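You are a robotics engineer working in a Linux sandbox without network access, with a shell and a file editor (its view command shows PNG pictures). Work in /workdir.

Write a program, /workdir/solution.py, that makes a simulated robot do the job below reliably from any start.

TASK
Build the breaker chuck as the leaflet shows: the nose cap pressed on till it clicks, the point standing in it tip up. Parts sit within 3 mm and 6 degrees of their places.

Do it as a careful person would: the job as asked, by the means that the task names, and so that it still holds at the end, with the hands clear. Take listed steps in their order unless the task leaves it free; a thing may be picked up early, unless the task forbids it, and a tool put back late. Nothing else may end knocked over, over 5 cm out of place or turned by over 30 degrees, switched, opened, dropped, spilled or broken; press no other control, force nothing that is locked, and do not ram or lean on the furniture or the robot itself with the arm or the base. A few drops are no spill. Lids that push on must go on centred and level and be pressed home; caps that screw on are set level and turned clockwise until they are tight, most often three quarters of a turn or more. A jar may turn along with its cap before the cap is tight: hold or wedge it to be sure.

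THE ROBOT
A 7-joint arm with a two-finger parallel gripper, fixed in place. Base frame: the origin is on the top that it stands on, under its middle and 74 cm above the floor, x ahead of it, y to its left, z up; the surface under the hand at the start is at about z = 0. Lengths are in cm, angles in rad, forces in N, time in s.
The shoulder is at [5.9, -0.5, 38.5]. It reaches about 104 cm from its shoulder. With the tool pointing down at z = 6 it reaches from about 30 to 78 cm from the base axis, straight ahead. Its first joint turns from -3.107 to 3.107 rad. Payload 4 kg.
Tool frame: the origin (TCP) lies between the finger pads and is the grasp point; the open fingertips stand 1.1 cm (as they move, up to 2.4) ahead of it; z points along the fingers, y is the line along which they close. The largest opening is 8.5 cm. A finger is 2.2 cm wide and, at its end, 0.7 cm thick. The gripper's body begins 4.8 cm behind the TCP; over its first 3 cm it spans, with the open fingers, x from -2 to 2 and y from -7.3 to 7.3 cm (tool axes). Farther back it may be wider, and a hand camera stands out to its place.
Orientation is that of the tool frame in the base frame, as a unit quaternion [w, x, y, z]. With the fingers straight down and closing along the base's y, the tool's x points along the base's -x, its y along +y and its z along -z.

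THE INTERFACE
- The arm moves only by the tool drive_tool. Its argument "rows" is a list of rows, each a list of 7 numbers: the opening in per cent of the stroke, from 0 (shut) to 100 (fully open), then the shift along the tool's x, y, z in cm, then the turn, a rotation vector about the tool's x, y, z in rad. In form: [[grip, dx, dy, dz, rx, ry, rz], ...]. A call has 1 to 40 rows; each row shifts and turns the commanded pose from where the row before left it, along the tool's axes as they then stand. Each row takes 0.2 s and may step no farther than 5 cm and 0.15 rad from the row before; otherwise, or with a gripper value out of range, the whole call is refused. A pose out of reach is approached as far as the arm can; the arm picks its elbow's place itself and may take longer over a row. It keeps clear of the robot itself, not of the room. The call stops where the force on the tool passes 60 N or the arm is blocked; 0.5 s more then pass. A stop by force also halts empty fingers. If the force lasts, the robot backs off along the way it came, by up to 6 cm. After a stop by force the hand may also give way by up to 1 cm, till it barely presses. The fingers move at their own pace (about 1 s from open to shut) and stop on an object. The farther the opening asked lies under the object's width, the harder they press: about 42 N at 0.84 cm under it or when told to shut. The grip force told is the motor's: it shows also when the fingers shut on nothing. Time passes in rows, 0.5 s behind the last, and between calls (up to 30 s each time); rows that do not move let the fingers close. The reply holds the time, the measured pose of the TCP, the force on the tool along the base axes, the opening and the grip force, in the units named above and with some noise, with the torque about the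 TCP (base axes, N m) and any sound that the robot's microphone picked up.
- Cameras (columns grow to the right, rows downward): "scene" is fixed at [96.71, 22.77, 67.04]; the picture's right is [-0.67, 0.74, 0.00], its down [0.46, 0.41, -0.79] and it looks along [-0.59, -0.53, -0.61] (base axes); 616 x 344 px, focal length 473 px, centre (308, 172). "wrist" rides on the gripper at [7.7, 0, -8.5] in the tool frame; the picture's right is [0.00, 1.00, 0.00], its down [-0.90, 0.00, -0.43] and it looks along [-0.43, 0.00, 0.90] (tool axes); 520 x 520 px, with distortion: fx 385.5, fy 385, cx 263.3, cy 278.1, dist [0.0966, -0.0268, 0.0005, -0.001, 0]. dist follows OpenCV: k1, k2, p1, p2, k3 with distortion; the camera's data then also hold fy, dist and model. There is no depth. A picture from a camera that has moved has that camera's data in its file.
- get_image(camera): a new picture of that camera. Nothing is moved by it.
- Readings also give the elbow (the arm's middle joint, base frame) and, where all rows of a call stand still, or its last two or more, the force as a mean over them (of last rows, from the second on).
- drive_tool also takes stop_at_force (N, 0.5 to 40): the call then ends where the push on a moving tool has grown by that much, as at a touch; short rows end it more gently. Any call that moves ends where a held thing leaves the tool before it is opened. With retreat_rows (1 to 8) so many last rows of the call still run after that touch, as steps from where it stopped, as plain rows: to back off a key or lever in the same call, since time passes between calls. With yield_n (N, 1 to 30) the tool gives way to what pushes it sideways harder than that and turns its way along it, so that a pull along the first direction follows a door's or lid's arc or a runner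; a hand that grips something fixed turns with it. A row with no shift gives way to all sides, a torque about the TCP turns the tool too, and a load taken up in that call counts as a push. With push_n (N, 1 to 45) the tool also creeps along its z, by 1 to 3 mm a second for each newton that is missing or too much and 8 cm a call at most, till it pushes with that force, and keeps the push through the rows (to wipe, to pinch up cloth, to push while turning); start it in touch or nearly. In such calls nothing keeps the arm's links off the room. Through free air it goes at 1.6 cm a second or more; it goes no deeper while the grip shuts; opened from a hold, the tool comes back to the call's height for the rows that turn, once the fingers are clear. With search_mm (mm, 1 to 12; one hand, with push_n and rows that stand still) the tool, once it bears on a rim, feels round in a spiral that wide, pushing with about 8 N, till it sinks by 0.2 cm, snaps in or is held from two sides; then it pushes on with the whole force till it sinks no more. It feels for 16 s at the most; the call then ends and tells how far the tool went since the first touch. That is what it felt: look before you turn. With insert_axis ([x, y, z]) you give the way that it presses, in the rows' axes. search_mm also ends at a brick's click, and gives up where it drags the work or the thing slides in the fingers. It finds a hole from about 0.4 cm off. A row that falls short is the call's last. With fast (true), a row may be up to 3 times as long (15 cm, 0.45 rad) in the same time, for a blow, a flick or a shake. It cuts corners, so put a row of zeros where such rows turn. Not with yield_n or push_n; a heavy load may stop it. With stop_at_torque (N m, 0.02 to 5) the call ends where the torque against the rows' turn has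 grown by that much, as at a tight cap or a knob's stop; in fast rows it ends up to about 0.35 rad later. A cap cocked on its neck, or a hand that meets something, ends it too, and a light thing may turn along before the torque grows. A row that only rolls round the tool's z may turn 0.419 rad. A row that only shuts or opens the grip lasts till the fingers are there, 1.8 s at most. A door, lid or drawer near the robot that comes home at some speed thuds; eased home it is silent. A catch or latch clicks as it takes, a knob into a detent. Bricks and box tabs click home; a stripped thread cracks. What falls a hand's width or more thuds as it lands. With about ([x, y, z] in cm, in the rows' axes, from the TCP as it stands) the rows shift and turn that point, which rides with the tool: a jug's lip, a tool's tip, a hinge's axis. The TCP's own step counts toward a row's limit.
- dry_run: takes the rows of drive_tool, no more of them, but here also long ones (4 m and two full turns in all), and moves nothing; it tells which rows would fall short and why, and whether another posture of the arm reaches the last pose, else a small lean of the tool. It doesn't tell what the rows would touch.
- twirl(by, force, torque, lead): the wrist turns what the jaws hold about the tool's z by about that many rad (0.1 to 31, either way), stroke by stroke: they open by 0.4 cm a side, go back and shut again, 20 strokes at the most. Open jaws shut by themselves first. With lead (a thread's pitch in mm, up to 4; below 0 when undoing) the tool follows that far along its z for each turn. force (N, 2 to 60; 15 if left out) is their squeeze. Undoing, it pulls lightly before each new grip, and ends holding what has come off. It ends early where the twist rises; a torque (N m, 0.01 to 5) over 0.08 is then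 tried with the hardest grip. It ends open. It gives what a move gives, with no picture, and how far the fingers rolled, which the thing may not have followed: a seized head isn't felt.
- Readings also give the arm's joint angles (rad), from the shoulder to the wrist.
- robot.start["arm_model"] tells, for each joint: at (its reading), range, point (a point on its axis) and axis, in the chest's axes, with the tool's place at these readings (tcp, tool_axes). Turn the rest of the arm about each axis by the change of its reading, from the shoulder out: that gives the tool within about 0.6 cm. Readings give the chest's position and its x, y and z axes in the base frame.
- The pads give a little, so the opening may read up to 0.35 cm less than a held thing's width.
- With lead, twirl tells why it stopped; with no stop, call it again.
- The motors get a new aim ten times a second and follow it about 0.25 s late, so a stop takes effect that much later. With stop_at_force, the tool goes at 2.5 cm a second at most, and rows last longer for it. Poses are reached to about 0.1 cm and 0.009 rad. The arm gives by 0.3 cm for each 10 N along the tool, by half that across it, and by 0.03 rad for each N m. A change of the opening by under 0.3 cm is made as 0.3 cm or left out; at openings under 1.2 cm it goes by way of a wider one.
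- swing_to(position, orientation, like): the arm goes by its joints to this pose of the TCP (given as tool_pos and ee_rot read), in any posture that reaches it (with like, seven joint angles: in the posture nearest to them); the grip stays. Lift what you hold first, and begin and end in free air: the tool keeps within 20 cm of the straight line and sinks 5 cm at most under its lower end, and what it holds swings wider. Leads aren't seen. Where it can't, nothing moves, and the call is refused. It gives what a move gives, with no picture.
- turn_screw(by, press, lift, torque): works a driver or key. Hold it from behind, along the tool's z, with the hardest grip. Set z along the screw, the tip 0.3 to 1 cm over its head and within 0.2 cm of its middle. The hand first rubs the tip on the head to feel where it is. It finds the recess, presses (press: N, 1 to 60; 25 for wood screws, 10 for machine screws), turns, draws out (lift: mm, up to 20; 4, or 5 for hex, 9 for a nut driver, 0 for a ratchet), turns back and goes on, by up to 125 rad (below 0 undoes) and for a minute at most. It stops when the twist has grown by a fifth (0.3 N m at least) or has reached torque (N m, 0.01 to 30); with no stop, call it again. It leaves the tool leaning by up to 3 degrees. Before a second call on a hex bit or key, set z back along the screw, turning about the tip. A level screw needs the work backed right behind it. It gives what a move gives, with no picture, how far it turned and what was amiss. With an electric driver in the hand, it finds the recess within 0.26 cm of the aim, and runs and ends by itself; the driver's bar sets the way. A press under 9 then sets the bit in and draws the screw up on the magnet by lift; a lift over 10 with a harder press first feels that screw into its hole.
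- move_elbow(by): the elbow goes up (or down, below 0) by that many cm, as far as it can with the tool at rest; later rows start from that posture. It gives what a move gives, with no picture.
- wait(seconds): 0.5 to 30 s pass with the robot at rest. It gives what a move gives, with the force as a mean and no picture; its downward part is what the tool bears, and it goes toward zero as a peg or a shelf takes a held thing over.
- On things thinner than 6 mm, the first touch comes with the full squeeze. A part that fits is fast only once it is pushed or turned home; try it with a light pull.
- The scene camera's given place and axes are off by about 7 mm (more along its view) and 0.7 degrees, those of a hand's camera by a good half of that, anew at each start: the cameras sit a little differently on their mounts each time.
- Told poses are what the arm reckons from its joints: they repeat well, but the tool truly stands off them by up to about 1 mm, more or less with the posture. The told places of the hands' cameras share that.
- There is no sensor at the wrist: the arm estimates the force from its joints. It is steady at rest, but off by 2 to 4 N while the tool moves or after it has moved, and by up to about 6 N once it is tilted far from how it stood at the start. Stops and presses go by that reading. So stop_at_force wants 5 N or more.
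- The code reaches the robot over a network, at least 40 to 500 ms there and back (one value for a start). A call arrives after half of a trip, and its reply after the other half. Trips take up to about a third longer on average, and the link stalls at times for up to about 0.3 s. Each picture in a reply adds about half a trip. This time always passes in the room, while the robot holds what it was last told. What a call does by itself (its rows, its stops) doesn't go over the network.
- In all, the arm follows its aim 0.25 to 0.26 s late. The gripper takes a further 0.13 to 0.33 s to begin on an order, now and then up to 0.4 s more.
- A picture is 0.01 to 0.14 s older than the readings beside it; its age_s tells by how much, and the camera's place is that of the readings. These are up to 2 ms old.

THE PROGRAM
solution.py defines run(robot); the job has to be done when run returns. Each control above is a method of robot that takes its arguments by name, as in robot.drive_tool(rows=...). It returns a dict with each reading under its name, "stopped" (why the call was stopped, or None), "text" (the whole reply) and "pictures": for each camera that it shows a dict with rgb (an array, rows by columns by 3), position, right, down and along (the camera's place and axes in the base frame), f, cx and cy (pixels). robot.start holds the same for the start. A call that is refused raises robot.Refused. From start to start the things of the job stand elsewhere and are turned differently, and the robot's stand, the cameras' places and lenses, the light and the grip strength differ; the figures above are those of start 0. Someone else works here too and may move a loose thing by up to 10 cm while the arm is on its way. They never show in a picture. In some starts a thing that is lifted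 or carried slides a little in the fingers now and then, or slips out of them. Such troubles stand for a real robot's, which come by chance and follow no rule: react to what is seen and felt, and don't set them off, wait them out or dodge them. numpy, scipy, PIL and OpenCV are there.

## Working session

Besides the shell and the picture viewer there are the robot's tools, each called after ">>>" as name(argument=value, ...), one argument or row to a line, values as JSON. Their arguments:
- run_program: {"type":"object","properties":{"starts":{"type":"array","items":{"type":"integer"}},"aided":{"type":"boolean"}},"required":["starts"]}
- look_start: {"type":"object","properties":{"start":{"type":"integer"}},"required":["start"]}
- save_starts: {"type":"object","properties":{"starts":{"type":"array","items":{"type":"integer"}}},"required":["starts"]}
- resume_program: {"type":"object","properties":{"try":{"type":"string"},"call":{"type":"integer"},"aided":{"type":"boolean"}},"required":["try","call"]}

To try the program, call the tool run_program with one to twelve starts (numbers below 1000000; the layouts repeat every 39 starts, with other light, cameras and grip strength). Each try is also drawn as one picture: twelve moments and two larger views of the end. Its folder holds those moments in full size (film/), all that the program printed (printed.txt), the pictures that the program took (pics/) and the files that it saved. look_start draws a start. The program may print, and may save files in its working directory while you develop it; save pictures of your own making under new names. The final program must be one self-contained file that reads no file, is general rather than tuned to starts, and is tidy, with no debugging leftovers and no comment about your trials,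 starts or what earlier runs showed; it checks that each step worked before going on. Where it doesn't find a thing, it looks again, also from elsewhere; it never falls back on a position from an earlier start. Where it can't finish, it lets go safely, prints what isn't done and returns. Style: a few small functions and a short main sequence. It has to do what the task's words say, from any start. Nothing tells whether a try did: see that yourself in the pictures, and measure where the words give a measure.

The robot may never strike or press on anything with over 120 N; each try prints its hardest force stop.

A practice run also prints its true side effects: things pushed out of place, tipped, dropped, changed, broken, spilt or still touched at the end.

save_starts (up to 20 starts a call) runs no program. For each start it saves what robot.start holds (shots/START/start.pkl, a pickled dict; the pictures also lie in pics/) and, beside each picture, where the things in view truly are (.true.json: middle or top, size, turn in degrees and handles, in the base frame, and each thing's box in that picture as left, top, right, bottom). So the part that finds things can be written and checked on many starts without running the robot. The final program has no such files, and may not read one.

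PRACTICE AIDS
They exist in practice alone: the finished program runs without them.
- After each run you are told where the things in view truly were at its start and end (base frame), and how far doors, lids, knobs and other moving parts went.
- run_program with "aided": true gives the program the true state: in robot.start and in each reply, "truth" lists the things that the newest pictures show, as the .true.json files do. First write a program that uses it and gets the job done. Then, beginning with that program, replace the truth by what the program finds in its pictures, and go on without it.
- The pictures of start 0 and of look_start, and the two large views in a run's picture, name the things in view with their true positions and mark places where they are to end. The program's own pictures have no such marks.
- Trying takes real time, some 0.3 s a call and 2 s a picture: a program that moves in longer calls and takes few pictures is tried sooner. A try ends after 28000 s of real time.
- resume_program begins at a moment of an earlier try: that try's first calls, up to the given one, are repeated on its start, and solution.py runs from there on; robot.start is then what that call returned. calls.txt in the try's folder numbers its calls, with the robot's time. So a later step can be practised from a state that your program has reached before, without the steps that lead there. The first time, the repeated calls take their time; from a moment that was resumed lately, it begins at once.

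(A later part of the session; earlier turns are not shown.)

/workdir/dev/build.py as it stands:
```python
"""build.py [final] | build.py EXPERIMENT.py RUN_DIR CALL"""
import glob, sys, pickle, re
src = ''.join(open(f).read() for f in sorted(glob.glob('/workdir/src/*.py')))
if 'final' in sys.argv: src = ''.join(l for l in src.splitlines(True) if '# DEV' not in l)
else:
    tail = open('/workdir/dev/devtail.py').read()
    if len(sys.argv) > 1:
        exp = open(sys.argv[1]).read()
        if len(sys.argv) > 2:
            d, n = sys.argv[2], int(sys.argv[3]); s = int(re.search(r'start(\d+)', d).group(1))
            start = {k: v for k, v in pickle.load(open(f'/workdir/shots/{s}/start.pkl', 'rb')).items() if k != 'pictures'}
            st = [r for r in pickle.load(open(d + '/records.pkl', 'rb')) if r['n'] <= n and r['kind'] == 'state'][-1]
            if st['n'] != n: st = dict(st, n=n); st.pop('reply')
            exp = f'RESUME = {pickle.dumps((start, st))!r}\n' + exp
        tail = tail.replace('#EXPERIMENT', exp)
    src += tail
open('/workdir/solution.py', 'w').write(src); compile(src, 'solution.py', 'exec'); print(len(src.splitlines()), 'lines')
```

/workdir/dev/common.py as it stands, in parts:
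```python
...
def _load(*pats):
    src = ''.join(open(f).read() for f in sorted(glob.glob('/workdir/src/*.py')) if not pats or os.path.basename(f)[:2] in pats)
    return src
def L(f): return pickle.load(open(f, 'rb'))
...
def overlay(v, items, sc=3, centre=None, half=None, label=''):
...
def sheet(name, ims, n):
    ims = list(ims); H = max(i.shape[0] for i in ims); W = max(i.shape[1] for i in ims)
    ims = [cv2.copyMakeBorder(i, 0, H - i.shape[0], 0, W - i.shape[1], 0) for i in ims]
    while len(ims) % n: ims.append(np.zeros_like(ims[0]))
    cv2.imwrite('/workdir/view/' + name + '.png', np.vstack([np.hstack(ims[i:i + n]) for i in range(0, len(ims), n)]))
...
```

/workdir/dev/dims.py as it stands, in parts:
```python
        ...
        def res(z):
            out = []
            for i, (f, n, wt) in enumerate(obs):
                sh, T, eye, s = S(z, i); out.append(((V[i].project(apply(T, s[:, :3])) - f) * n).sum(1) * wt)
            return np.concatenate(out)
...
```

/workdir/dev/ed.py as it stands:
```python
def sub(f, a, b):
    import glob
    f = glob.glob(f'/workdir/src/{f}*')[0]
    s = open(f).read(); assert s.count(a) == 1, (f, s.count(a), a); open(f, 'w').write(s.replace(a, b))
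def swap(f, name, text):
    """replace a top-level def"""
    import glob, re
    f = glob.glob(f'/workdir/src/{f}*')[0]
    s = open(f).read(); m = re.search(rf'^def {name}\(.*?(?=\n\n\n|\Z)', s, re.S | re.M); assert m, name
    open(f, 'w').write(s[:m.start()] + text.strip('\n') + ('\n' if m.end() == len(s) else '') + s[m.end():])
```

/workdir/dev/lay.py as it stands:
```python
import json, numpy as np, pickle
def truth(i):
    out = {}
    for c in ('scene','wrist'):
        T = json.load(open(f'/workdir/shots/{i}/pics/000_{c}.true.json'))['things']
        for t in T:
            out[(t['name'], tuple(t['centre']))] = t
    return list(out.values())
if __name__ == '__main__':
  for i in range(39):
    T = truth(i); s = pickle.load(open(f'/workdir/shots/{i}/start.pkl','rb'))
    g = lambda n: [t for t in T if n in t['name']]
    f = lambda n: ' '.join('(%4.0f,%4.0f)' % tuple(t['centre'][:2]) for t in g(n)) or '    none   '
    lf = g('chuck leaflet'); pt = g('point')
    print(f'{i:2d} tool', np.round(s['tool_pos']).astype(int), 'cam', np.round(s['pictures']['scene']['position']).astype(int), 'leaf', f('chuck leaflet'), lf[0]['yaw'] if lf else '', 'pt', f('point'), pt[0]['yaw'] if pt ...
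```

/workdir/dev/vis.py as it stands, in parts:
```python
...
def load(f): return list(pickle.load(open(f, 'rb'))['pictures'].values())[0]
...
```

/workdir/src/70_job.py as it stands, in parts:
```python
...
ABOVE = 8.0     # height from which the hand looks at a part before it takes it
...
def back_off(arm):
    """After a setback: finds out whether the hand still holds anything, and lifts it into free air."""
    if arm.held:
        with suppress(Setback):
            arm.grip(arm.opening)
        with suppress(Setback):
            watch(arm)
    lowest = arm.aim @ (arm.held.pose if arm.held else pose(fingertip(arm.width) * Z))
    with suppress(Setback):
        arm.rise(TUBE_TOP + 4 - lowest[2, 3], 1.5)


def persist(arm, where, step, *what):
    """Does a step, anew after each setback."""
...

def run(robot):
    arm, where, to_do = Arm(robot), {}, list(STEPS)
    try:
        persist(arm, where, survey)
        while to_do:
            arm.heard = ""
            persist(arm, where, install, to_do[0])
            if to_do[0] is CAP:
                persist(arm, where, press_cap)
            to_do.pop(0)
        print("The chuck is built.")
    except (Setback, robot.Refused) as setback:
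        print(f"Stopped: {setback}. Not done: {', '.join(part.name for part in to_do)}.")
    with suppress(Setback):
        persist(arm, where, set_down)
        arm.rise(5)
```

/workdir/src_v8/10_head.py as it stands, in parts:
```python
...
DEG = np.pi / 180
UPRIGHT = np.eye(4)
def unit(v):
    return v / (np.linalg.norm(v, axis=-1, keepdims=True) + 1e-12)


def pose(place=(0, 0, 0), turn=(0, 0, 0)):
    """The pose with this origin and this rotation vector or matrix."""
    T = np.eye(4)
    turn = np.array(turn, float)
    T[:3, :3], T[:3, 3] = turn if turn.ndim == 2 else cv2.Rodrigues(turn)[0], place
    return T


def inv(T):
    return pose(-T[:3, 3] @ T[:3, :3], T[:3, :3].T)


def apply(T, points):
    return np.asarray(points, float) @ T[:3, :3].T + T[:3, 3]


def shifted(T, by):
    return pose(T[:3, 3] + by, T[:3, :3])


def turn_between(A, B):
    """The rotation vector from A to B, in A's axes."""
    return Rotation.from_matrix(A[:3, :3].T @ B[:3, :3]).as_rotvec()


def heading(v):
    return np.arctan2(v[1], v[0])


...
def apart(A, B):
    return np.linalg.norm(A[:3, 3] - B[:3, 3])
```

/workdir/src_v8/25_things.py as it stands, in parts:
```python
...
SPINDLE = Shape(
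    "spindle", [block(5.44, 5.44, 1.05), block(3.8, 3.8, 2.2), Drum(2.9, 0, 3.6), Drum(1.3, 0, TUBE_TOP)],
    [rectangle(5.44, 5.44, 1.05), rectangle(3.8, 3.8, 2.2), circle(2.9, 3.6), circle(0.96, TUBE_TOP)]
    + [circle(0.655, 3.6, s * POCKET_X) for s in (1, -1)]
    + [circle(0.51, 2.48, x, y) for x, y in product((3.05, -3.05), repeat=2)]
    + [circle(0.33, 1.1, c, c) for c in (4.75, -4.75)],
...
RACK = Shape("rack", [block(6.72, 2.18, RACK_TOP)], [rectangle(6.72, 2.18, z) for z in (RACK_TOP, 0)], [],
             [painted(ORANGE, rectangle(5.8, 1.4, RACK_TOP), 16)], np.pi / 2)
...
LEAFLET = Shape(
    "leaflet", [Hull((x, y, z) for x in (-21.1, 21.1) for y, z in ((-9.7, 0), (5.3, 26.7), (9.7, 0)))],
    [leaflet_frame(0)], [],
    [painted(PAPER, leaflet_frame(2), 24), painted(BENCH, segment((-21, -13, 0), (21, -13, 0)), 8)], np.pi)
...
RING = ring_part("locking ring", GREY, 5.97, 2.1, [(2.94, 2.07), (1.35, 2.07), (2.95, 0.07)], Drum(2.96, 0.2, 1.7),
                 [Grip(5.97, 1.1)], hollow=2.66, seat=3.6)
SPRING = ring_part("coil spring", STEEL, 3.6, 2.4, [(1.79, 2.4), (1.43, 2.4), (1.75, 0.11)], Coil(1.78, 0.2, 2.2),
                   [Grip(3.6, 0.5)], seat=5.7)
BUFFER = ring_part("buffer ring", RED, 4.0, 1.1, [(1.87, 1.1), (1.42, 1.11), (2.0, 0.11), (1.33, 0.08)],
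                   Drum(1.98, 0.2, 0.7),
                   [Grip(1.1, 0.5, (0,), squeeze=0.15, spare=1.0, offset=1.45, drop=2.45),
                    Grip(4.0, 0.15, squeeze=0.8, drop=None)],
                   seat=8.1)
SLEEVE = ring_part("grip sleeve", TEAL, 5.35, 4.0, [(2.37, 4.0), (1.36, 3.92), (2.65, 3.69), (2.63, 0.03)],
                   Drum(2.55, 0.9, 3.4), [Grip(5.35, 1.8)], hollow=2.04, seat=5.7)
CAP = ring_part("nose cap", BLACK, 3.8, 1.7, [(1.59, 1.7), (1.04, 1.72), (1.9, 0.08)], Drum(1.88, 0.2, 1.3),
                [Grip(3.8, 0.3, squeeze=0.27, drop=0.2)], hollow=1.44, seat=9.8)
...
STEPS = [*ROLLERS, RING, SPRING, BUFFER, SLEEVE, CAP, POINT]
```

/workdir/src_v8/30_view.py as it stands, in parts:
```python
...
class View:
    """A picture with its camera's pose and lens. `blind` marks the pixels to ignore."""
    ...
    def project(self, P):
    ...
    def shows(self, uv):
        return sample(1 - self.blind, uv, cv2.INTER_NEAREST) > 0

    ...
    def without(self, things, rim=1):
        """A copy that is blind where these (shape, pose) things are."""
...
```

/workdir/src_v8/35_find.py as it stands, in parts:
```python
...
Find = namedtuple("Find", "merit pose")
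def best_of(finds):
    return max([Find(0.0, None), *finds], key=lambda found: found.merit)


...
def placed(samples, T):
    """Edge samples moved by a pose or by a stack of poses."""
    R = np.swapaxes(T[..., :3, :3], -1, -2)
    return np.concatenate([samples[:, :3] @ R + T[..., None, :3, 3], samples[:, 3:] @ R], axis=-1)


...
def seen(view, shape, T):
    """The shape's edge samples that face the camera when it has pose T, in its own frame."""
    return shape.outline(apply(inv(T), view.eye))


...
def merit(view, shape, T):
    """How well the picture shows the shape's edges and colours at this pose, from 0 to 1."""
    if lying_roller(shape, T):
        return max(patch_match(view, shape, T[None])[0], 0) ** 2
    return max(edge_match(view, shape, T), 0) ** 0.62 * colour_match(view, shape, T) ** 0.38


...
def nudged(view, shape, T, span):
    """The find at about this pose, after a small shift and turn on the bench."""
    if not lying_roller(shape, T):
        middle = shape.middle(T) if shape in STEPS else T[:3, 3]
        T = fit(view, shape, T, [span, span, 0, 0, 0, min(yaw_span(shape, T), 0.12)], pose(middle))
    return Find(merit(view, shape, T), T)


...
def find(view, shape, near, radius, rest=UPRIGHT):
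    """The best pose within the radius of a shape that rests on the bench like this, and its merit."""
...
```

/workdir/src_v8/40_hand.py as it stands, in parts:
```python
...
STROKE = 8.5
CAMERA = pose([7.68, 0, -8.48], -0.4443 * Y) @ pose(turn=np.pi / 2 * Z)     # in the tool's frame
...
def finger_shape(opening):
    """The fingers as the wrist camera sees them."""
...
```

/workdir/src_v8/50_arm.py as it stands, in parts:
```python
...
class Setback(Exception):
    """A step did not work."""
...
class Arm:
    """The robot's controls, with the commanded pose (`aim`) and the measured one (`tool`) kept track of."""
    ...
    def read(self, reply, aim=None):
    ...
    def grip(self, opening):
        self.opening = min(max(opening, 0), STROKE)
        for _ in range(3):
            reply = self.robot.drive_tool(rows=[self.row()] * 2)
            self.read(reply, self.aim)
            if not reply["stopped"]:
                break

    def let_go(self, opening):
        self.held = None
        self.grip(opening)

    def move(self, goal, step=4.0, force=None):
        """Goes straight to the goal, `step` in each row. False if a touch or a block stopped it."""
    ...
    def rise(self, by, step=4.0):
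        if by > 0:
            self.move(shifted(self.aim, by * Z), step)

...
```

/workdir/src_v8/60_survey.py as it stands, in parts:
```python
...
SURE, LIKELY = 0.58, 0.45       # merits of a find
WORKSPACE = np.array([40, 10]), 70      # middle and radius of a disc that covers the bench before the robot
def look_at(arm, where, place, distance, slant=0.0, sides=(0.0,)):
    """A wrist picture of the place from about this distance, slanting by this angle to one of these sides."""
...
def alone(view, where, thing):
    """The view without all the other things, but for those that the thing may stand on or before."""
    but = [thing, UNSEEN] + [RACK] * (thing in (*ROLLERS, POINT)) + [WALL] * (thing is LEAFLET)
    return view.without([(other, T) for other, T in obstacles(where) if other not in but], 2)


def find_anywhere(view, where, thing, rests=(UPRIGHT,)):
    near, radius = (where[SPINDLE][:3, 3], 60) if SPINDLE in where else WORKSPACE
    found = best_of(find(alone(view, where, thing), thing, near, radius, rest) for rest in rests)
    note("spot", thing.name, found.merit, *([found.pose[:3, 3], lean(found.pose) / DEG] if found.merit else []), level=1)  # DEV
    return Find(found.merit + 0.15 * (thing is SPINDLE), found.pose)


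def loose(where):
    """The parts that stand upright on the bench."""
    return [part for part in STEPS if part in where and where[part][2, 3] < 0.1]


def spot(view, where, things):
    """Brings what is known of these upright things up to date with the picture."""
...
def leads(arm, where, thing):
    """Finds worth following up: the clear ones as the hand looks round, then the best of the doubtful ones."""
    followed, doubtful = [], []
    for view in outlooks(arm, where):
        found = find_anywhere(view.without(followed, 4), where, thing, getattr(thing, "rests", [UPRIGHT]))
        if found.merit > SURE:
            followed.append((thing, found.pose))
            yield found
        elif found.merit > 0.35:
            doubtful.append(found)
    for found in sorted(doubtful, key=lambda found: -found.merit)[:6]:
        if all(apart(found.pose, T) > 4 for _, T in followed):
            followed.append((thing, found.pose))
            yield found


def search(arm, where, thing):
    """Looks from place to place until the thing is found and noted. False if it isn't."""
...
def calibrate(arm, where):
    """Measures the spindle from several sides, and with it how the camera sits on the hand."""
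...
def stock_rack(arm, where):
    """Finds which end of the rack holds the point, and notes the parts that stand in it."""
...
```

```bash
cd /workdir && sed -n 1,50p runs/040_start177/log.txt | cut -c1-150; grep -l "refresh leaflet" runs/040*/log.txt | wc -l;  grep -h "refresh leaflet" runs/02[5-7]*/log.txt runs/040*/log.txt | cut -c1-100 | awk '{print $4}' | sort -n | tr '\n' ' '
```

```text
[0] spot spindle 0.66 [55.15 29.12  0.  ] 0.0
[0] spot rack 0.78 [35.91 30.19 -0.  ] 0.0
[0] spot leaflet 0.85 [44.81 58.9  -0.  ] 0.0
[0] spot buffer ring 0.63 [45.7  33.12 -0.  ] 0.0
[0] spot grip sleeve 0.69 [88.09 34.09  0.  ] 0.0
[0] spot coil spring 0.78 [75.   22.11 -0.  ] 0.0
[0] spot locking ring 0.78 [35.8  39.12 -0.  ] 0.0
[0] spot nose cap 0.81 [56.91 16.44  0.  ] 0.0
[1] look [55.15 29.12  0.  ] [30. 25.  1.] 0.1
[1] travel [52.61 27.65 44.07] cost 0.0 lifts 0.0 0.0 2 q [ 0.54  0.25  0.    1.55  0.01  0.91 -0.02]
[4] refresh spindle 0.8 [54.94 30.1   0.  ] [-0.21  0.98  0.  ] 0
[4] refresh rack 0.85 [35.62 30.95  0.  ] [-0.08 -0.22 -0.  ] 0
[4] refresh buffer ring 0.92 [45.9  34.12  0.  ] [ 0.41  0.03 -0.  ] 0
[4] refresh grip sleeve 0.77 [88.51 35.18  0.  ] [ 0.64  0.12 -0.  ] 0
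[4] refresh coil spring 0.87 [75.33 22.96 -0.  ] [ 0.54 -0.12 -0.  ] 0
[4] refresh nose cap 0.91 [57.02 17.15  0.  ] [ 0.32 -0.27 -0.  ] 0
[4] look [35.62 30.95  6.  ] [90.  5.  1.] 0.15
[4] travel [35.62 37.32 32.49] cost 0.0 lifts 0.0 0.0 1 q [ 0.86  0.42  0.    1.6  -0.07  1.06  0.74]
[6] rack ends [0.44 0.13] 0.9 [-0.72  0.3   0.  ]
[6] look [54.94 30.1   4.  ] [30. 15.  1.] 0.24
[6] travel [54.82 30.03 21.36] cost 0.0 lifts 0.0 0.0 1 q [ 0.55  0.65  0.    1.63  0.01  0.59 -0.04]
[8] calib [54.96 30.07  0.27] 9.3 0.79
[8] look [54.94 30.1   4.  ] [-60.   5.   1.] 0.24
[8] travel [55.86 28.52 18.31] cost 0.0 lifts 0.0 0.0 2 q [ 0.56  0.84  0.    1.32  0.1   0.99 -1.67]
[11] calib [54.97 29.03  0.25] 9.52 0.75
[11] look [54.94 30.1   4.  ] [ 30. -15.   1.] 0.04
[11] travel [58.98 32.43 14.54] cost 0.0 lifts 0.0 0.0 2 q [ 0.54  1.23  0.    0.59 -0.01  1.58 -0.02]
[14] calib [55.11 30.15  0.06] 9.26 0.67
[14] look [54.94 30.1   4.  ] [135.  -5.   1.] 0.24
[14] travel [51.91 33.12 17.77] cost 0.0 lifts 0.0 0.0 2 q [0.67 0.82 0.   1.38 0.11 0.93 1.62]
[17] calib [53.85 29.93 -0.14] 9.28 0.79
[17] mount [0.08 0.6  0.44] [-0.04  0.16  0.15] spindle [54.45 29.6 ] 9.29 rms px 0.39
[17] pockets [2.93 2.46]
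[17] look [44.97 53.89  8.  ] [-90.  -5.   1.] 0.3
[17] travel [44.97 34.4  47.63] cost 0.0 lifts 0.0 0.0 3 q [ 0.68  0.47  0.    1.03 -0.07  1.59 -2.25]
[21] refresh locking ring 0.85 [34.93 39.5   0.  ] [-0.66 -0.6  -0.  ] 0
[21] refresh buffer ring 0.94 [45.49 33.73  0.  ] [-0.41 -0.39 -0.  ] 0
[21] plan first locking roller [39.2  31.96  2.  ] lean 0.0 cost 3.47 tilt 15.0 yaw 9.43
[22] travel [40.38 32.16 13.9 ] cost 0.0 lifts 0.0 0.0 2 q [ 0.67  0.86  0.    1.5  -0.15  1.02 -0.41]
[25] refresh locking ring 0.72 [34.82 39.47 -0.  ] [-0.11 -0.03 -0.  ] 0
[25] refresh buffer ring 0.87 [45.23 33.62  0.  ] [-0.26 -0.11  0.  ] 0
[25] rack [34.94 30.55 -0.  ] 0.85 part 0.53
[25] plan first locking roller [39.24 31.26  2.  ] lean 0.0 cost 3.03 tilt 15.0 yaw 24.31
[29] gripped 1.2 23.4 off [ 0.04  0.02 -0.02]
[32] in hand [-0.02 -0.02 -0.02] -0.11 [0.61 0.64] w 1.2 23.0  
[32] travel [58.58 30.26 17.62] cost 0.1 lifts 0.0 0.06 2 q [ 0.48  1.13  0.    0.73 -0.08  1.53 -0.3 ]
[35] in hand [-0.02 -0.01 -0.01] 0.0 [0.61 0.6 ] w 1.2 22.5  
[38] in hand [0.01 0.   0.  ] -0.07 [0.48 0.48] w 1.2 23.6  
[38] line up [-0.05  0.   -0.02] spindle [-0.03  0.    0.03] aim off [0.04 0.   0.03] [-0.02  0.08 -0.15]
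[40] push [-0.    0.02 -0.01] [1.2 0.3 1.5] 1.2 True
3
0.77 0.79 0.79 0.81 0.81 0.86 0.93 
```

```bash
cd /workdir && cat > dev/n4.py <<'E'
from common import *
import re
exec(_load())
def note(*a, **k): pass
def lean(T): return 0
from lay import truth as TR
ims=[]; res=[]
for d in sorted(glob.glob('runs/03[1-37-9]_*')+glob.glob('runs/04[01]_*')):
    s=int(d.split('start')[-1])
    for f in sorted(glob.glob(d+'/pics/*_wrist.json'))[5:12]:
        j=json.load(open(f)); p,a=np.array(j['position']),np.array(j['along'])
        if p[2]>48 and int(f.split('/')[-1][:3])>15: break
    else: continue
    j['rgb']=cv2.imread(f[:-4]+'png')[:,:,::-1].copy(); v=View(j)
    tool=v.camera@inv(CAMERA); v=v.without([(finger_shape(STROKE),tool)])
    aim=p+a*(8-p[2])/a[2]
    near=aim*[1,1,0]+6*unit(a*[1,1,0])
    F=find(v,LEAFLET,near,8)
    t=[t for t in TR(s%39) if t['name']=='chuck leaflet']
    sh=v.shows(v.project(apply(F.pose,seen(v,LEAFLET,F.pose)[:,:3]))).mean()
    e=np.r_[F.pose[:2,3]-t[0]['centre'][:2], (heading(F.pose[:3,0])/DEG-t[0]['yaw']+180)%360-180] if t else np.full(3,np.nan)
    res.append((F.merit,sh,*e,s))
    if len(ims)<4 or F.merit<0.6: ims.append(cv2.resize(overlay(v,[placed(seen(v,LEAFLET,F.pose),F.pose)],1,label=f'{s} {F.merit:.2f}'),None,fx=.6,fy=.6))
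R=np.array(res); np.set_printoptions(precision=2,suppress=True,linewidth=200)
print(len(R)); print(np.nanpercentile(R[:,:5],[0,5,50,95,100],axis=0)); print(R[R[:,0]<0.6])
sheet('a',ims[:16],4)
E
python dev/n4.py
```

```text
85
[[   0.2     0.6   -10.35   -1.03 -179.22]
 [   0.65    0.76   -5.37   -0.77   -0.97]
 [   0.82    0.78    0.07    0.08   -0.17]
 [   0.93    1.      0.78    0.9     0.7 ]
 [   0.94    1.      1.02   10.21  179.57]]
[[  0.31   0.6  -10.35   0.13  -1.99 142.  ]
 [  0.2    0.77    nan    nan    nan 203.  ]]
```

View /workdir/view/a.png

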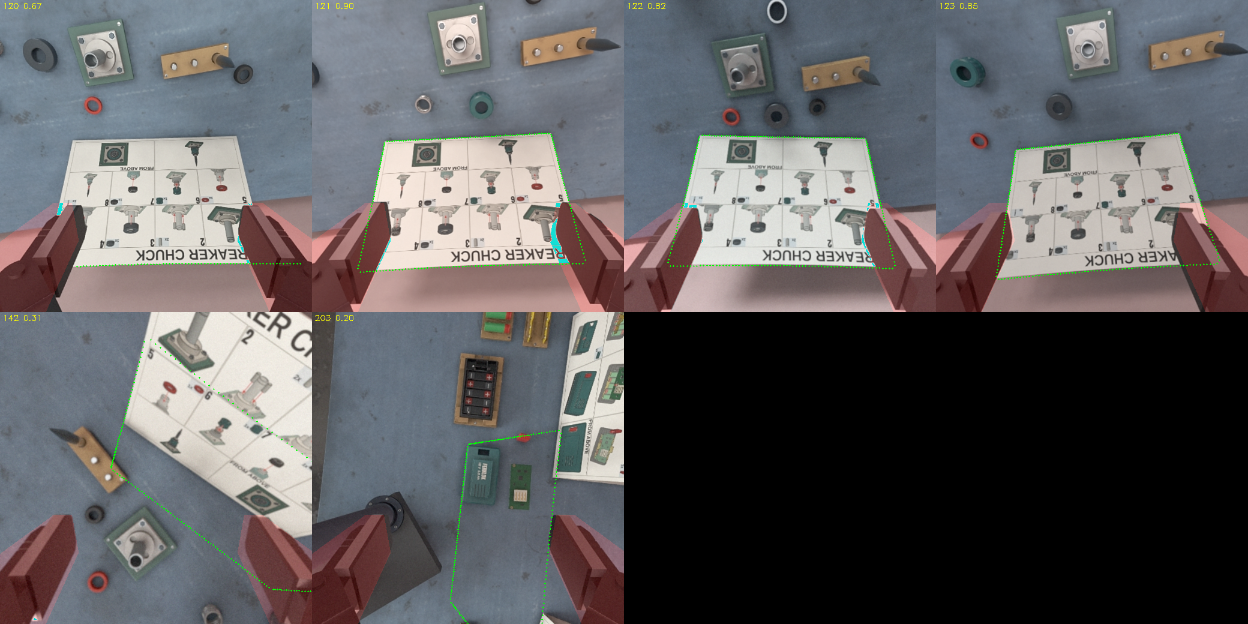

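```bash
cd /workdir && python - <<'E'
import json,glob
for f in sorted(glob.glob('/workdir/runs/032_start142/pics/*.json'))[:13]:
    j=json.load(open(f)); print(f[-14:-5],[round(v,1) for v in j['position']],[round(v,2) for v in j['along']])
E
cat > dev/n5.py <<'E'
"""leaflet as found in every start's scene picture"""
from common import *
exec(_load())
def note(*a, **k): pass
def lean(T): return 0
from lay import truth as TR
seen_=set(); out=[]
for d in sorted(glob.glob('runs/0*_start*')):
    s=int(d.split('start')[-1]); f=d+'/pics/000_scene.json'
    if s in seen_ or s%2!=int(sys.argv[1]) or not os.path.exists(f): continue
    seen_.add(s)
    j=json.load(open(f)); j['rgb']=cv2.imread(f[:-4]+'png')[:,:,::-1].copy(); v=View(j)
    where={}; spot(v,where,[SPINDLE])
    if not where: print(s,'no spindle'); continue
    sp=where[SPINDLE]; spot(v,where,[RACK])
    r={}
    for rad in (60,42):
        F=find(alone(v,where,LEAFLET),LEAFLET,sp[:3,3],rad); r[rad]=F
    out.append((s,sp,where.get(RACK),r[60].merit,r[60].pose,r[42].merit,r[42].pose))
pickle.dump(out,open(f'dev/n5_{sys.argv[1]}.pkl','wb'))
E
(python dev/n5.py 0 & python dev/n5.py 1; wait) 2>&1 | tail -20
```

```text
000_scene [25.2, 84.3, 77.0] [0.23, -0.72, -0.66]
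000_wrist [46.7, 1.7, 39.7] [0.43, -0.0, -0.9]
005_wrist [51.0, 21.1, 55.0] [-0.01, -0.01, -1.0]
010_wrist [51.0, 48.4, 38.7] [0.36, -0.36, -0.86]
014_wrist [57.2, 42.7, 40.0] [-0.01, -0.01, -1.0]
018_wrist [35.7, 35.7, 25.0] [0.36, -0.36, -0.86]
022_wrist [56.1, 20.1, 25.0] [-0.44, 0.25, -0.86]
026_wrist [64.5, 21.9, 50.0] [-0.01, -0.01, -1.0]
027_scene [25.2, 84.3, 77.0] [0.23, -0.72, -0.66]
030_wrist [43.4, 34.2, 50.1] [-0.0, -0.01, -1.0]
033_wrist [43.6, 9.9, 50.0] [-0.01, -0.01, -1.0]
037_wrist [48.7, -6.4, 23.1] [0.13, -0.49, -0.86]
043_wrist [56.6, -26.7, 25.0] [-0.18, 0.3, -0.94]
1 no spindle
```

```bash
cd /workdir && cat > dev/n6.py <<'E'
from common import *
exec(_load())
O=L('dev/n5_0.pkl')+L('dev/n5_1.pkl'); print(len(O))
import collections
by=collections.defaultdict(list)
for s,sp,rk,m60,T60,m42,T42 in O: by[s%39].append((s,m60,T60,m42,T42,sp,rk))
for k,v in sorted(by.items()):
    med=np.median([T42[:2,3]-sp[:2,3] for _,_,_,_,T42,sp,_ in v],axis=0); ya=np.median([heading(T[4][:3,0]) for T in v])
    for s,m60,T60,m42,T42,sp,rk in v:
        d60,d42=np.linalg.norm(T60[:2,3]-sp[:2,3]-med),np.linalg.norm(T42[:2,3]-sp[:2,3]-med)
        dy=((heading(T42[:3,0])-ya)/DEG+180)%360-180
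        if d60>2 or d42>2 or m42<SURE or abs(dy)>4 or rk is None or abs(apart(rk,sp)-19.4)>1.5: print(s,'m60 %.2f off %.0f  m42 %.2f off %.1f yaw %.0f dist %.0f'%(m60,d60,m42,d42,dy,apart(T42,sp)), 'rack', None if rk is None else round(apart(rk,sp),1))
print(np.percentile([apart(o[6],o[1]) for o in O if o[5]>SURE],[0,5,50,95,100]))
E
python dev/n6.py
```

```text
166
203 m60 0.71 off 57  m42 0.70 off 0.5 yaw -1 dist 29 rack 19.3
9 m60 0.82 off 2  m42 0.82 off 2.0 yaw -0 dist 32 rack 19.3
29 m60 0.71 off 2  m42 0.71 off 1.8 yaw 1 dist 32 rack 17.5
[24.9426959  27.06057001 30.82646966 32.16097811 33.02993725]
```

```bash
cd /workdir && python - <<'E'
exec(open('/workdir/dev/ed.py').read())
sub('60', """    near, radius = (where[SPINDLE][:3, 3], 60) if SPINDLE in where else WORKSPACE
""", '''    """The best find in the picture. A leaflet far from the spindle belongs to another workplace."""
    near, radius = WORKSPACE if thing is SPINDLE else (where[SPINDLE][:3, 3], 42 if thing is LEAFLET else 60)
''')
swap('60', 'survey', '''
def measure_leaflet(arm, where):
    """Makes sure of the leaflet's place, since the arm has to keep clear of it."""
    T = where.pop(LEAFLET)
    view = look_at(arm, where, apply(T, [0, -6, 8]), 55, 25 * DEG, [heading(-T[:3, 1])])
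    found = nudged(alone(view, where, LEAFLET), LEAFLET, T, 3)
    note("leaflet", found.merit, found.pose[:3, 3], found.pose[:3, 3] - T[:3, 3], turn_between(T, found.pose)[2] / DEG)  # DEV
    if found.merit < LIKELY:
        raise Setback("the leaflet isn't where it was thought to be")
    where[LEAFLET] = found.pose
    spot(view, where, loose(where))


def survey(arm, where):
    """Finds everything on the bench and measures the spindle closely."""
    parts = [BUFFER, SLEEVE, SPRING, RING, CAP]
    if not where:
        view = View(arm.robot.start["pictures"]["scene"])
        spot(view, where, [SPINDLE])
        spot(view, where, [RACK, LEAFLET, *parts] if SPINDLE in where else [])
        arm.rise(43 - arm.aim[2, 3])
    for thing in (SPINDLE, RACK, LEAFLET):
        if thing not in where and not search(arm, where, thing):
            raise Setback(f"the {thing.name} is nowhere to be seen")
        if thing is SPINDLE:
            # the scene camera errs for all things much as it does for the spindle
            view, before = look_at(arm, where, where[SPINDLE][:3, 3], 55), dict(where)
            spot(view, where, [SPINDLE])
            error = before[SPINDLE][:3, 3] - where[SPINDLE][:3, 3]
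            where.update({other: shifted(T, -error) for other, T in before.items() if other is not SPINDLE})
            spot(view, where, [RACK, LEAFLET, *parts])
    stock_rack(arm, where)
    calibrate(arm, where)
    measure_leaflet(arm, where)
    for part in parts:
        if part not in where:
            search(arm, where, part)
''')
sub('70', '''def run(robot):
''', '''def clear_hand(arm, where):
    """Leaves the hand empty and in free air. With no way to a free spot, a part goes down right where it is."""
    with suppress(Setback):
        persist(arm, where, set_down)
    with suppress(Setback):
        if arm.held:
            arm.move(shifted(arm.aim, -(arm.aim @ arm.held.pose)[2, 3] * Z), 0.5, force=7)
            arm.let_go(arm.held.grip.release)
        arm.rise(ABOVE, 2)


def run(robot):
''')
sub('70', '''    with suppress(Setback):
        persist(arm, where, set_down)
        arm.rise(5)
''', '''    clear_hand(arm, where)
''')
E
cat > dev/n7.py <<'E'
from common import *
exec(_load())
def note(*a, **k): pass
def lean(T): return 0
O={o[0]:o for o in L('dev/n5_0.pkl')+L('dev/n5_1.pkl')}
res=[]
for d in sorted(glob.glob('runs/03[1-37-9]_*')+glob.glob('runs/04[01]_*')):
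    s=int(d.split('start')[-1])
    for f in sorted(glob.glob(d+'/pics/*_wrist.json'))[5:16]:
        j=json.load(open(f)); p,a=np.array(j['position']),np.array(j['along'])
        if p[2]>51 and int(f.split('/')[-1][:3])>15: break
    else: print('none',s); continue
    j['rgb']=cv2.imread(f[:-4]+'png')[:,:,::-1].copy(); v=View(j)
    v=v.without([(finger_shape(STROKE),v.camera@inv(CAMERA))])
    aim=p+a*(8-p[2])/a[2]; R=O[s][6][:3,:3]
    T=pose((aim-R@[0,-6,8])*[1,1,0],R); t=time.time()
    F=nudged(v,LEAFLET,T,3)
    res.append((F.merit,*(F.pose[:2,3]-T[:2,3]),turn_between(T,F.pose)[2]/DEG,time.time()-t,s))
R=np.array(res); np.set_printoptions(precision=2,suppress=True,linewidth=200)
print(len(R)); print(np.percentile(R[:,:5],[0,5,50,95,100],axis=0)); print(R[R[:,0]<0.65])
E
python dev/n7.py
```

```text
none 141
none 142
84
[[ 0.12 -2.31 -2.9  -3.41  0.14]
 [ 0.65 -1.35 -1.23 -1.9   0.17]
 [ 0.83  0.1  -0.08  0.04  0.2 ]
 [ 0.93  1.31  1.08  1.96  0.23]
 [ 0.94  1.95  1.46  4.95  0.37]]
[[  0.63   1.34  -0.38  -2.37   0.24 120.  ]
 [  0.65   0.66  -0.25  -0.48   0.19 131.  ]
 [  0.65  -1.69   0.71   0.38   0.2  139.  ]
 [  0.64   0.84  -0.82   2.15   0.21 144.  ]
 [  0.63   1.8   -0.43   1.62   0.21 181.  ]
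 [  0.12  -0.09  -0.36   4.95   0.2  203.  ]]
```

```bash
cd /workdir && cat > dev/n8.py <<'E'
"""false finds of parts in every start's scene picture"""
from common import *
exec(_load())
def note(*a, **k): pass
def lean(T): return 0
from lay import truth as TR
seen_=set(); n=miss=0
for d in sorted(glob.glob('runs/0*_start*')):
    s=int(d.split('start')[-1]); f=d+'/pics/000_scene.json'
    if s in seen_ or s%2!=int(sys.argv[1]) or not os.path.exists(f): continue
    seen_.add(s)
    j=json.load(open(f)); j['rgb']=cv2.imread(f[:-4]+'png')[:,:,::-1].copy(); v=View(j)
    where={}; spot(v,where,[SPINDLE])
    if not where: continue
    parts=[BUFFER,SLEEVE,SPRING,RING,CAP]; spot(v,where,[RACK,LEAFLET,*parts])
    for p in parts:
        t=[t for t in TR(s%39) if p.name in t['name']]; n+=1
        if p not in where: miss+=1; continue
        if t and np.linalg.norm(where[p][:2,3]-t[0]['centre'][:2])>4: print(s,p.name,where[p][:2,3].round(),t[0]['centre'],round(merit(alone(v,where,p),p,where[p]),2),'from spindle',round(apart(where[p],where[SPINDLE])))
print('parts',n,'not found',miss)
E
(python dev/n8.py 0 & python dev/n8.py 1; wait) 2>&1 | tail -30
```

```text
29 grip sleeve [39. 41.] [43.2, 40.3, 2.0] 0.7 from spindle 17
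29 nose cap [21. 22.] [25.5, 21.6, 0.9] 0.63 from spindle 32
43 grip sleeve [56.  9.] [54.5, 5.1, 2.0] 0.69 from spindle 14
43 nose cap [34.  1.] [33.4, -2.8, 0.9] 0.72 from spindle 17
61 coil spring [-14.  32.] [67.1, 49.4, 1.2] 0.67 from spindle 60
parts 405 not found 31
50 coil spring [11. 42.] [42.6, 4.8, 1.2] 0.62 from spindle 59
162 buffer ring [ 19. -44.] [22.5, -41.0, 0.6] 0.67 from spindle 37
162 grip sleeve [ 22. -27.] [25.0, -24.7, 2.0] 0.84 from spindle 27
170 nose cap [21. 38.] [25.5, 38.6, 0.9] 0.7 from spindle 22
178 coil spring [-14.  32.] [67.1, 49.4, 1.2] 0.59 from spindle 60
parts 425 not found 28
```

```bash
cd /workdir && python - <<'E'
exec(open('/workdir/dev/ed.py').read())
swap('60', 'find_anywhere', '''
def find_anywhere(view, where, thing, strayed=False):
    """The best find near the spindle; what is farther is another workplace's. A strayed part may lie any way up."""
    near, radius = WORKSPACE if thing is SPINDLE else (where[SPINDLE][:3, 3], 60 if strayed else 44)
    rests = thing.rests if strayed else [UPRIGHT]
    found = best_of(find(alone(view, where, thing), thing, near, radius, rest) for rest in rests)
    note("spot", thing.name, found.merit, *([found.pose[:3, 3], lean(found.pose) / DEG] if found.merit else []), level=1)  # DEV
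    return Find(found.merit + 0.15 * (thing is SPINDLE), found.pose)
''')
sub('60', """where, thing, getattr(thing, "rests", [UPRIGHT]))""", """where, thing, strayed=thing in STEPS)""")
E
(python dev/n8.py 0 & python dev/n8.py 1; wait) 2>&1 | tail -30; python dev/build.py
```

```text
29 grip sleeve [39. 41.] [43.2, 40.3, 2.0] 0.7 from spindle 17
29 nose cap [21. 22.] [25.5, 21.6, 0.9] 0.63 from spindle 32
43 grip sleeve [56.  9.] [54.5, 5.1, 2.0] 0.69 from spindle 14
43 nose cap [34.  1.] [33.4, -2.8, 0.9] 0.72 from spindle 17
parts 405 not found 31
162 buffer ring [ 19. -44.] [22.5, -41.0, 0.6] 0.67 from spindle 37
162 grip sleeve [ 22. -27.] [25.0, -24.7, 2.0] 0.84 from spindle 27
170 nose cap [21. 38.] [25.5, 38.6, 0.9] 0.7 from spindle 22
parts 425 not found 30
1579 lines
```

```bash
cd /workdir && cat > dev/x10.py <<'E'
def run(robot):
    global set_down
    robot.start = dict(robot.start, pictures={"scene": dict(robot.start["pictures"]["scene"], rgb=np.full((344, 616, 3), 90, np.uint8))})
    Arm.overlook = lambda self: View(robot.start["pictures"]["scene"])
    arm, where = Arm(robot), {}
    persist(arm, where, survey)
    note({k.name: (T[:2, 3].round(1).tolist(), round(heading(T[:3, 0]) / DEG)) for k, T in where.items()}, level=-1)
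    persist(arm, where, take, SLEEVE)
    def blocked(arm, where): raise Setback("x")
    import io, contextlib
    set_down = blocked
    with contextlib.redirect_stdout(io.StringIO()): clear_hand(arm, where)
    note("end", arm.tool[:3, 3], arm.width, level=-1)
E
python dev/build.py dev/x10.py
```

```text
1592 lines
```

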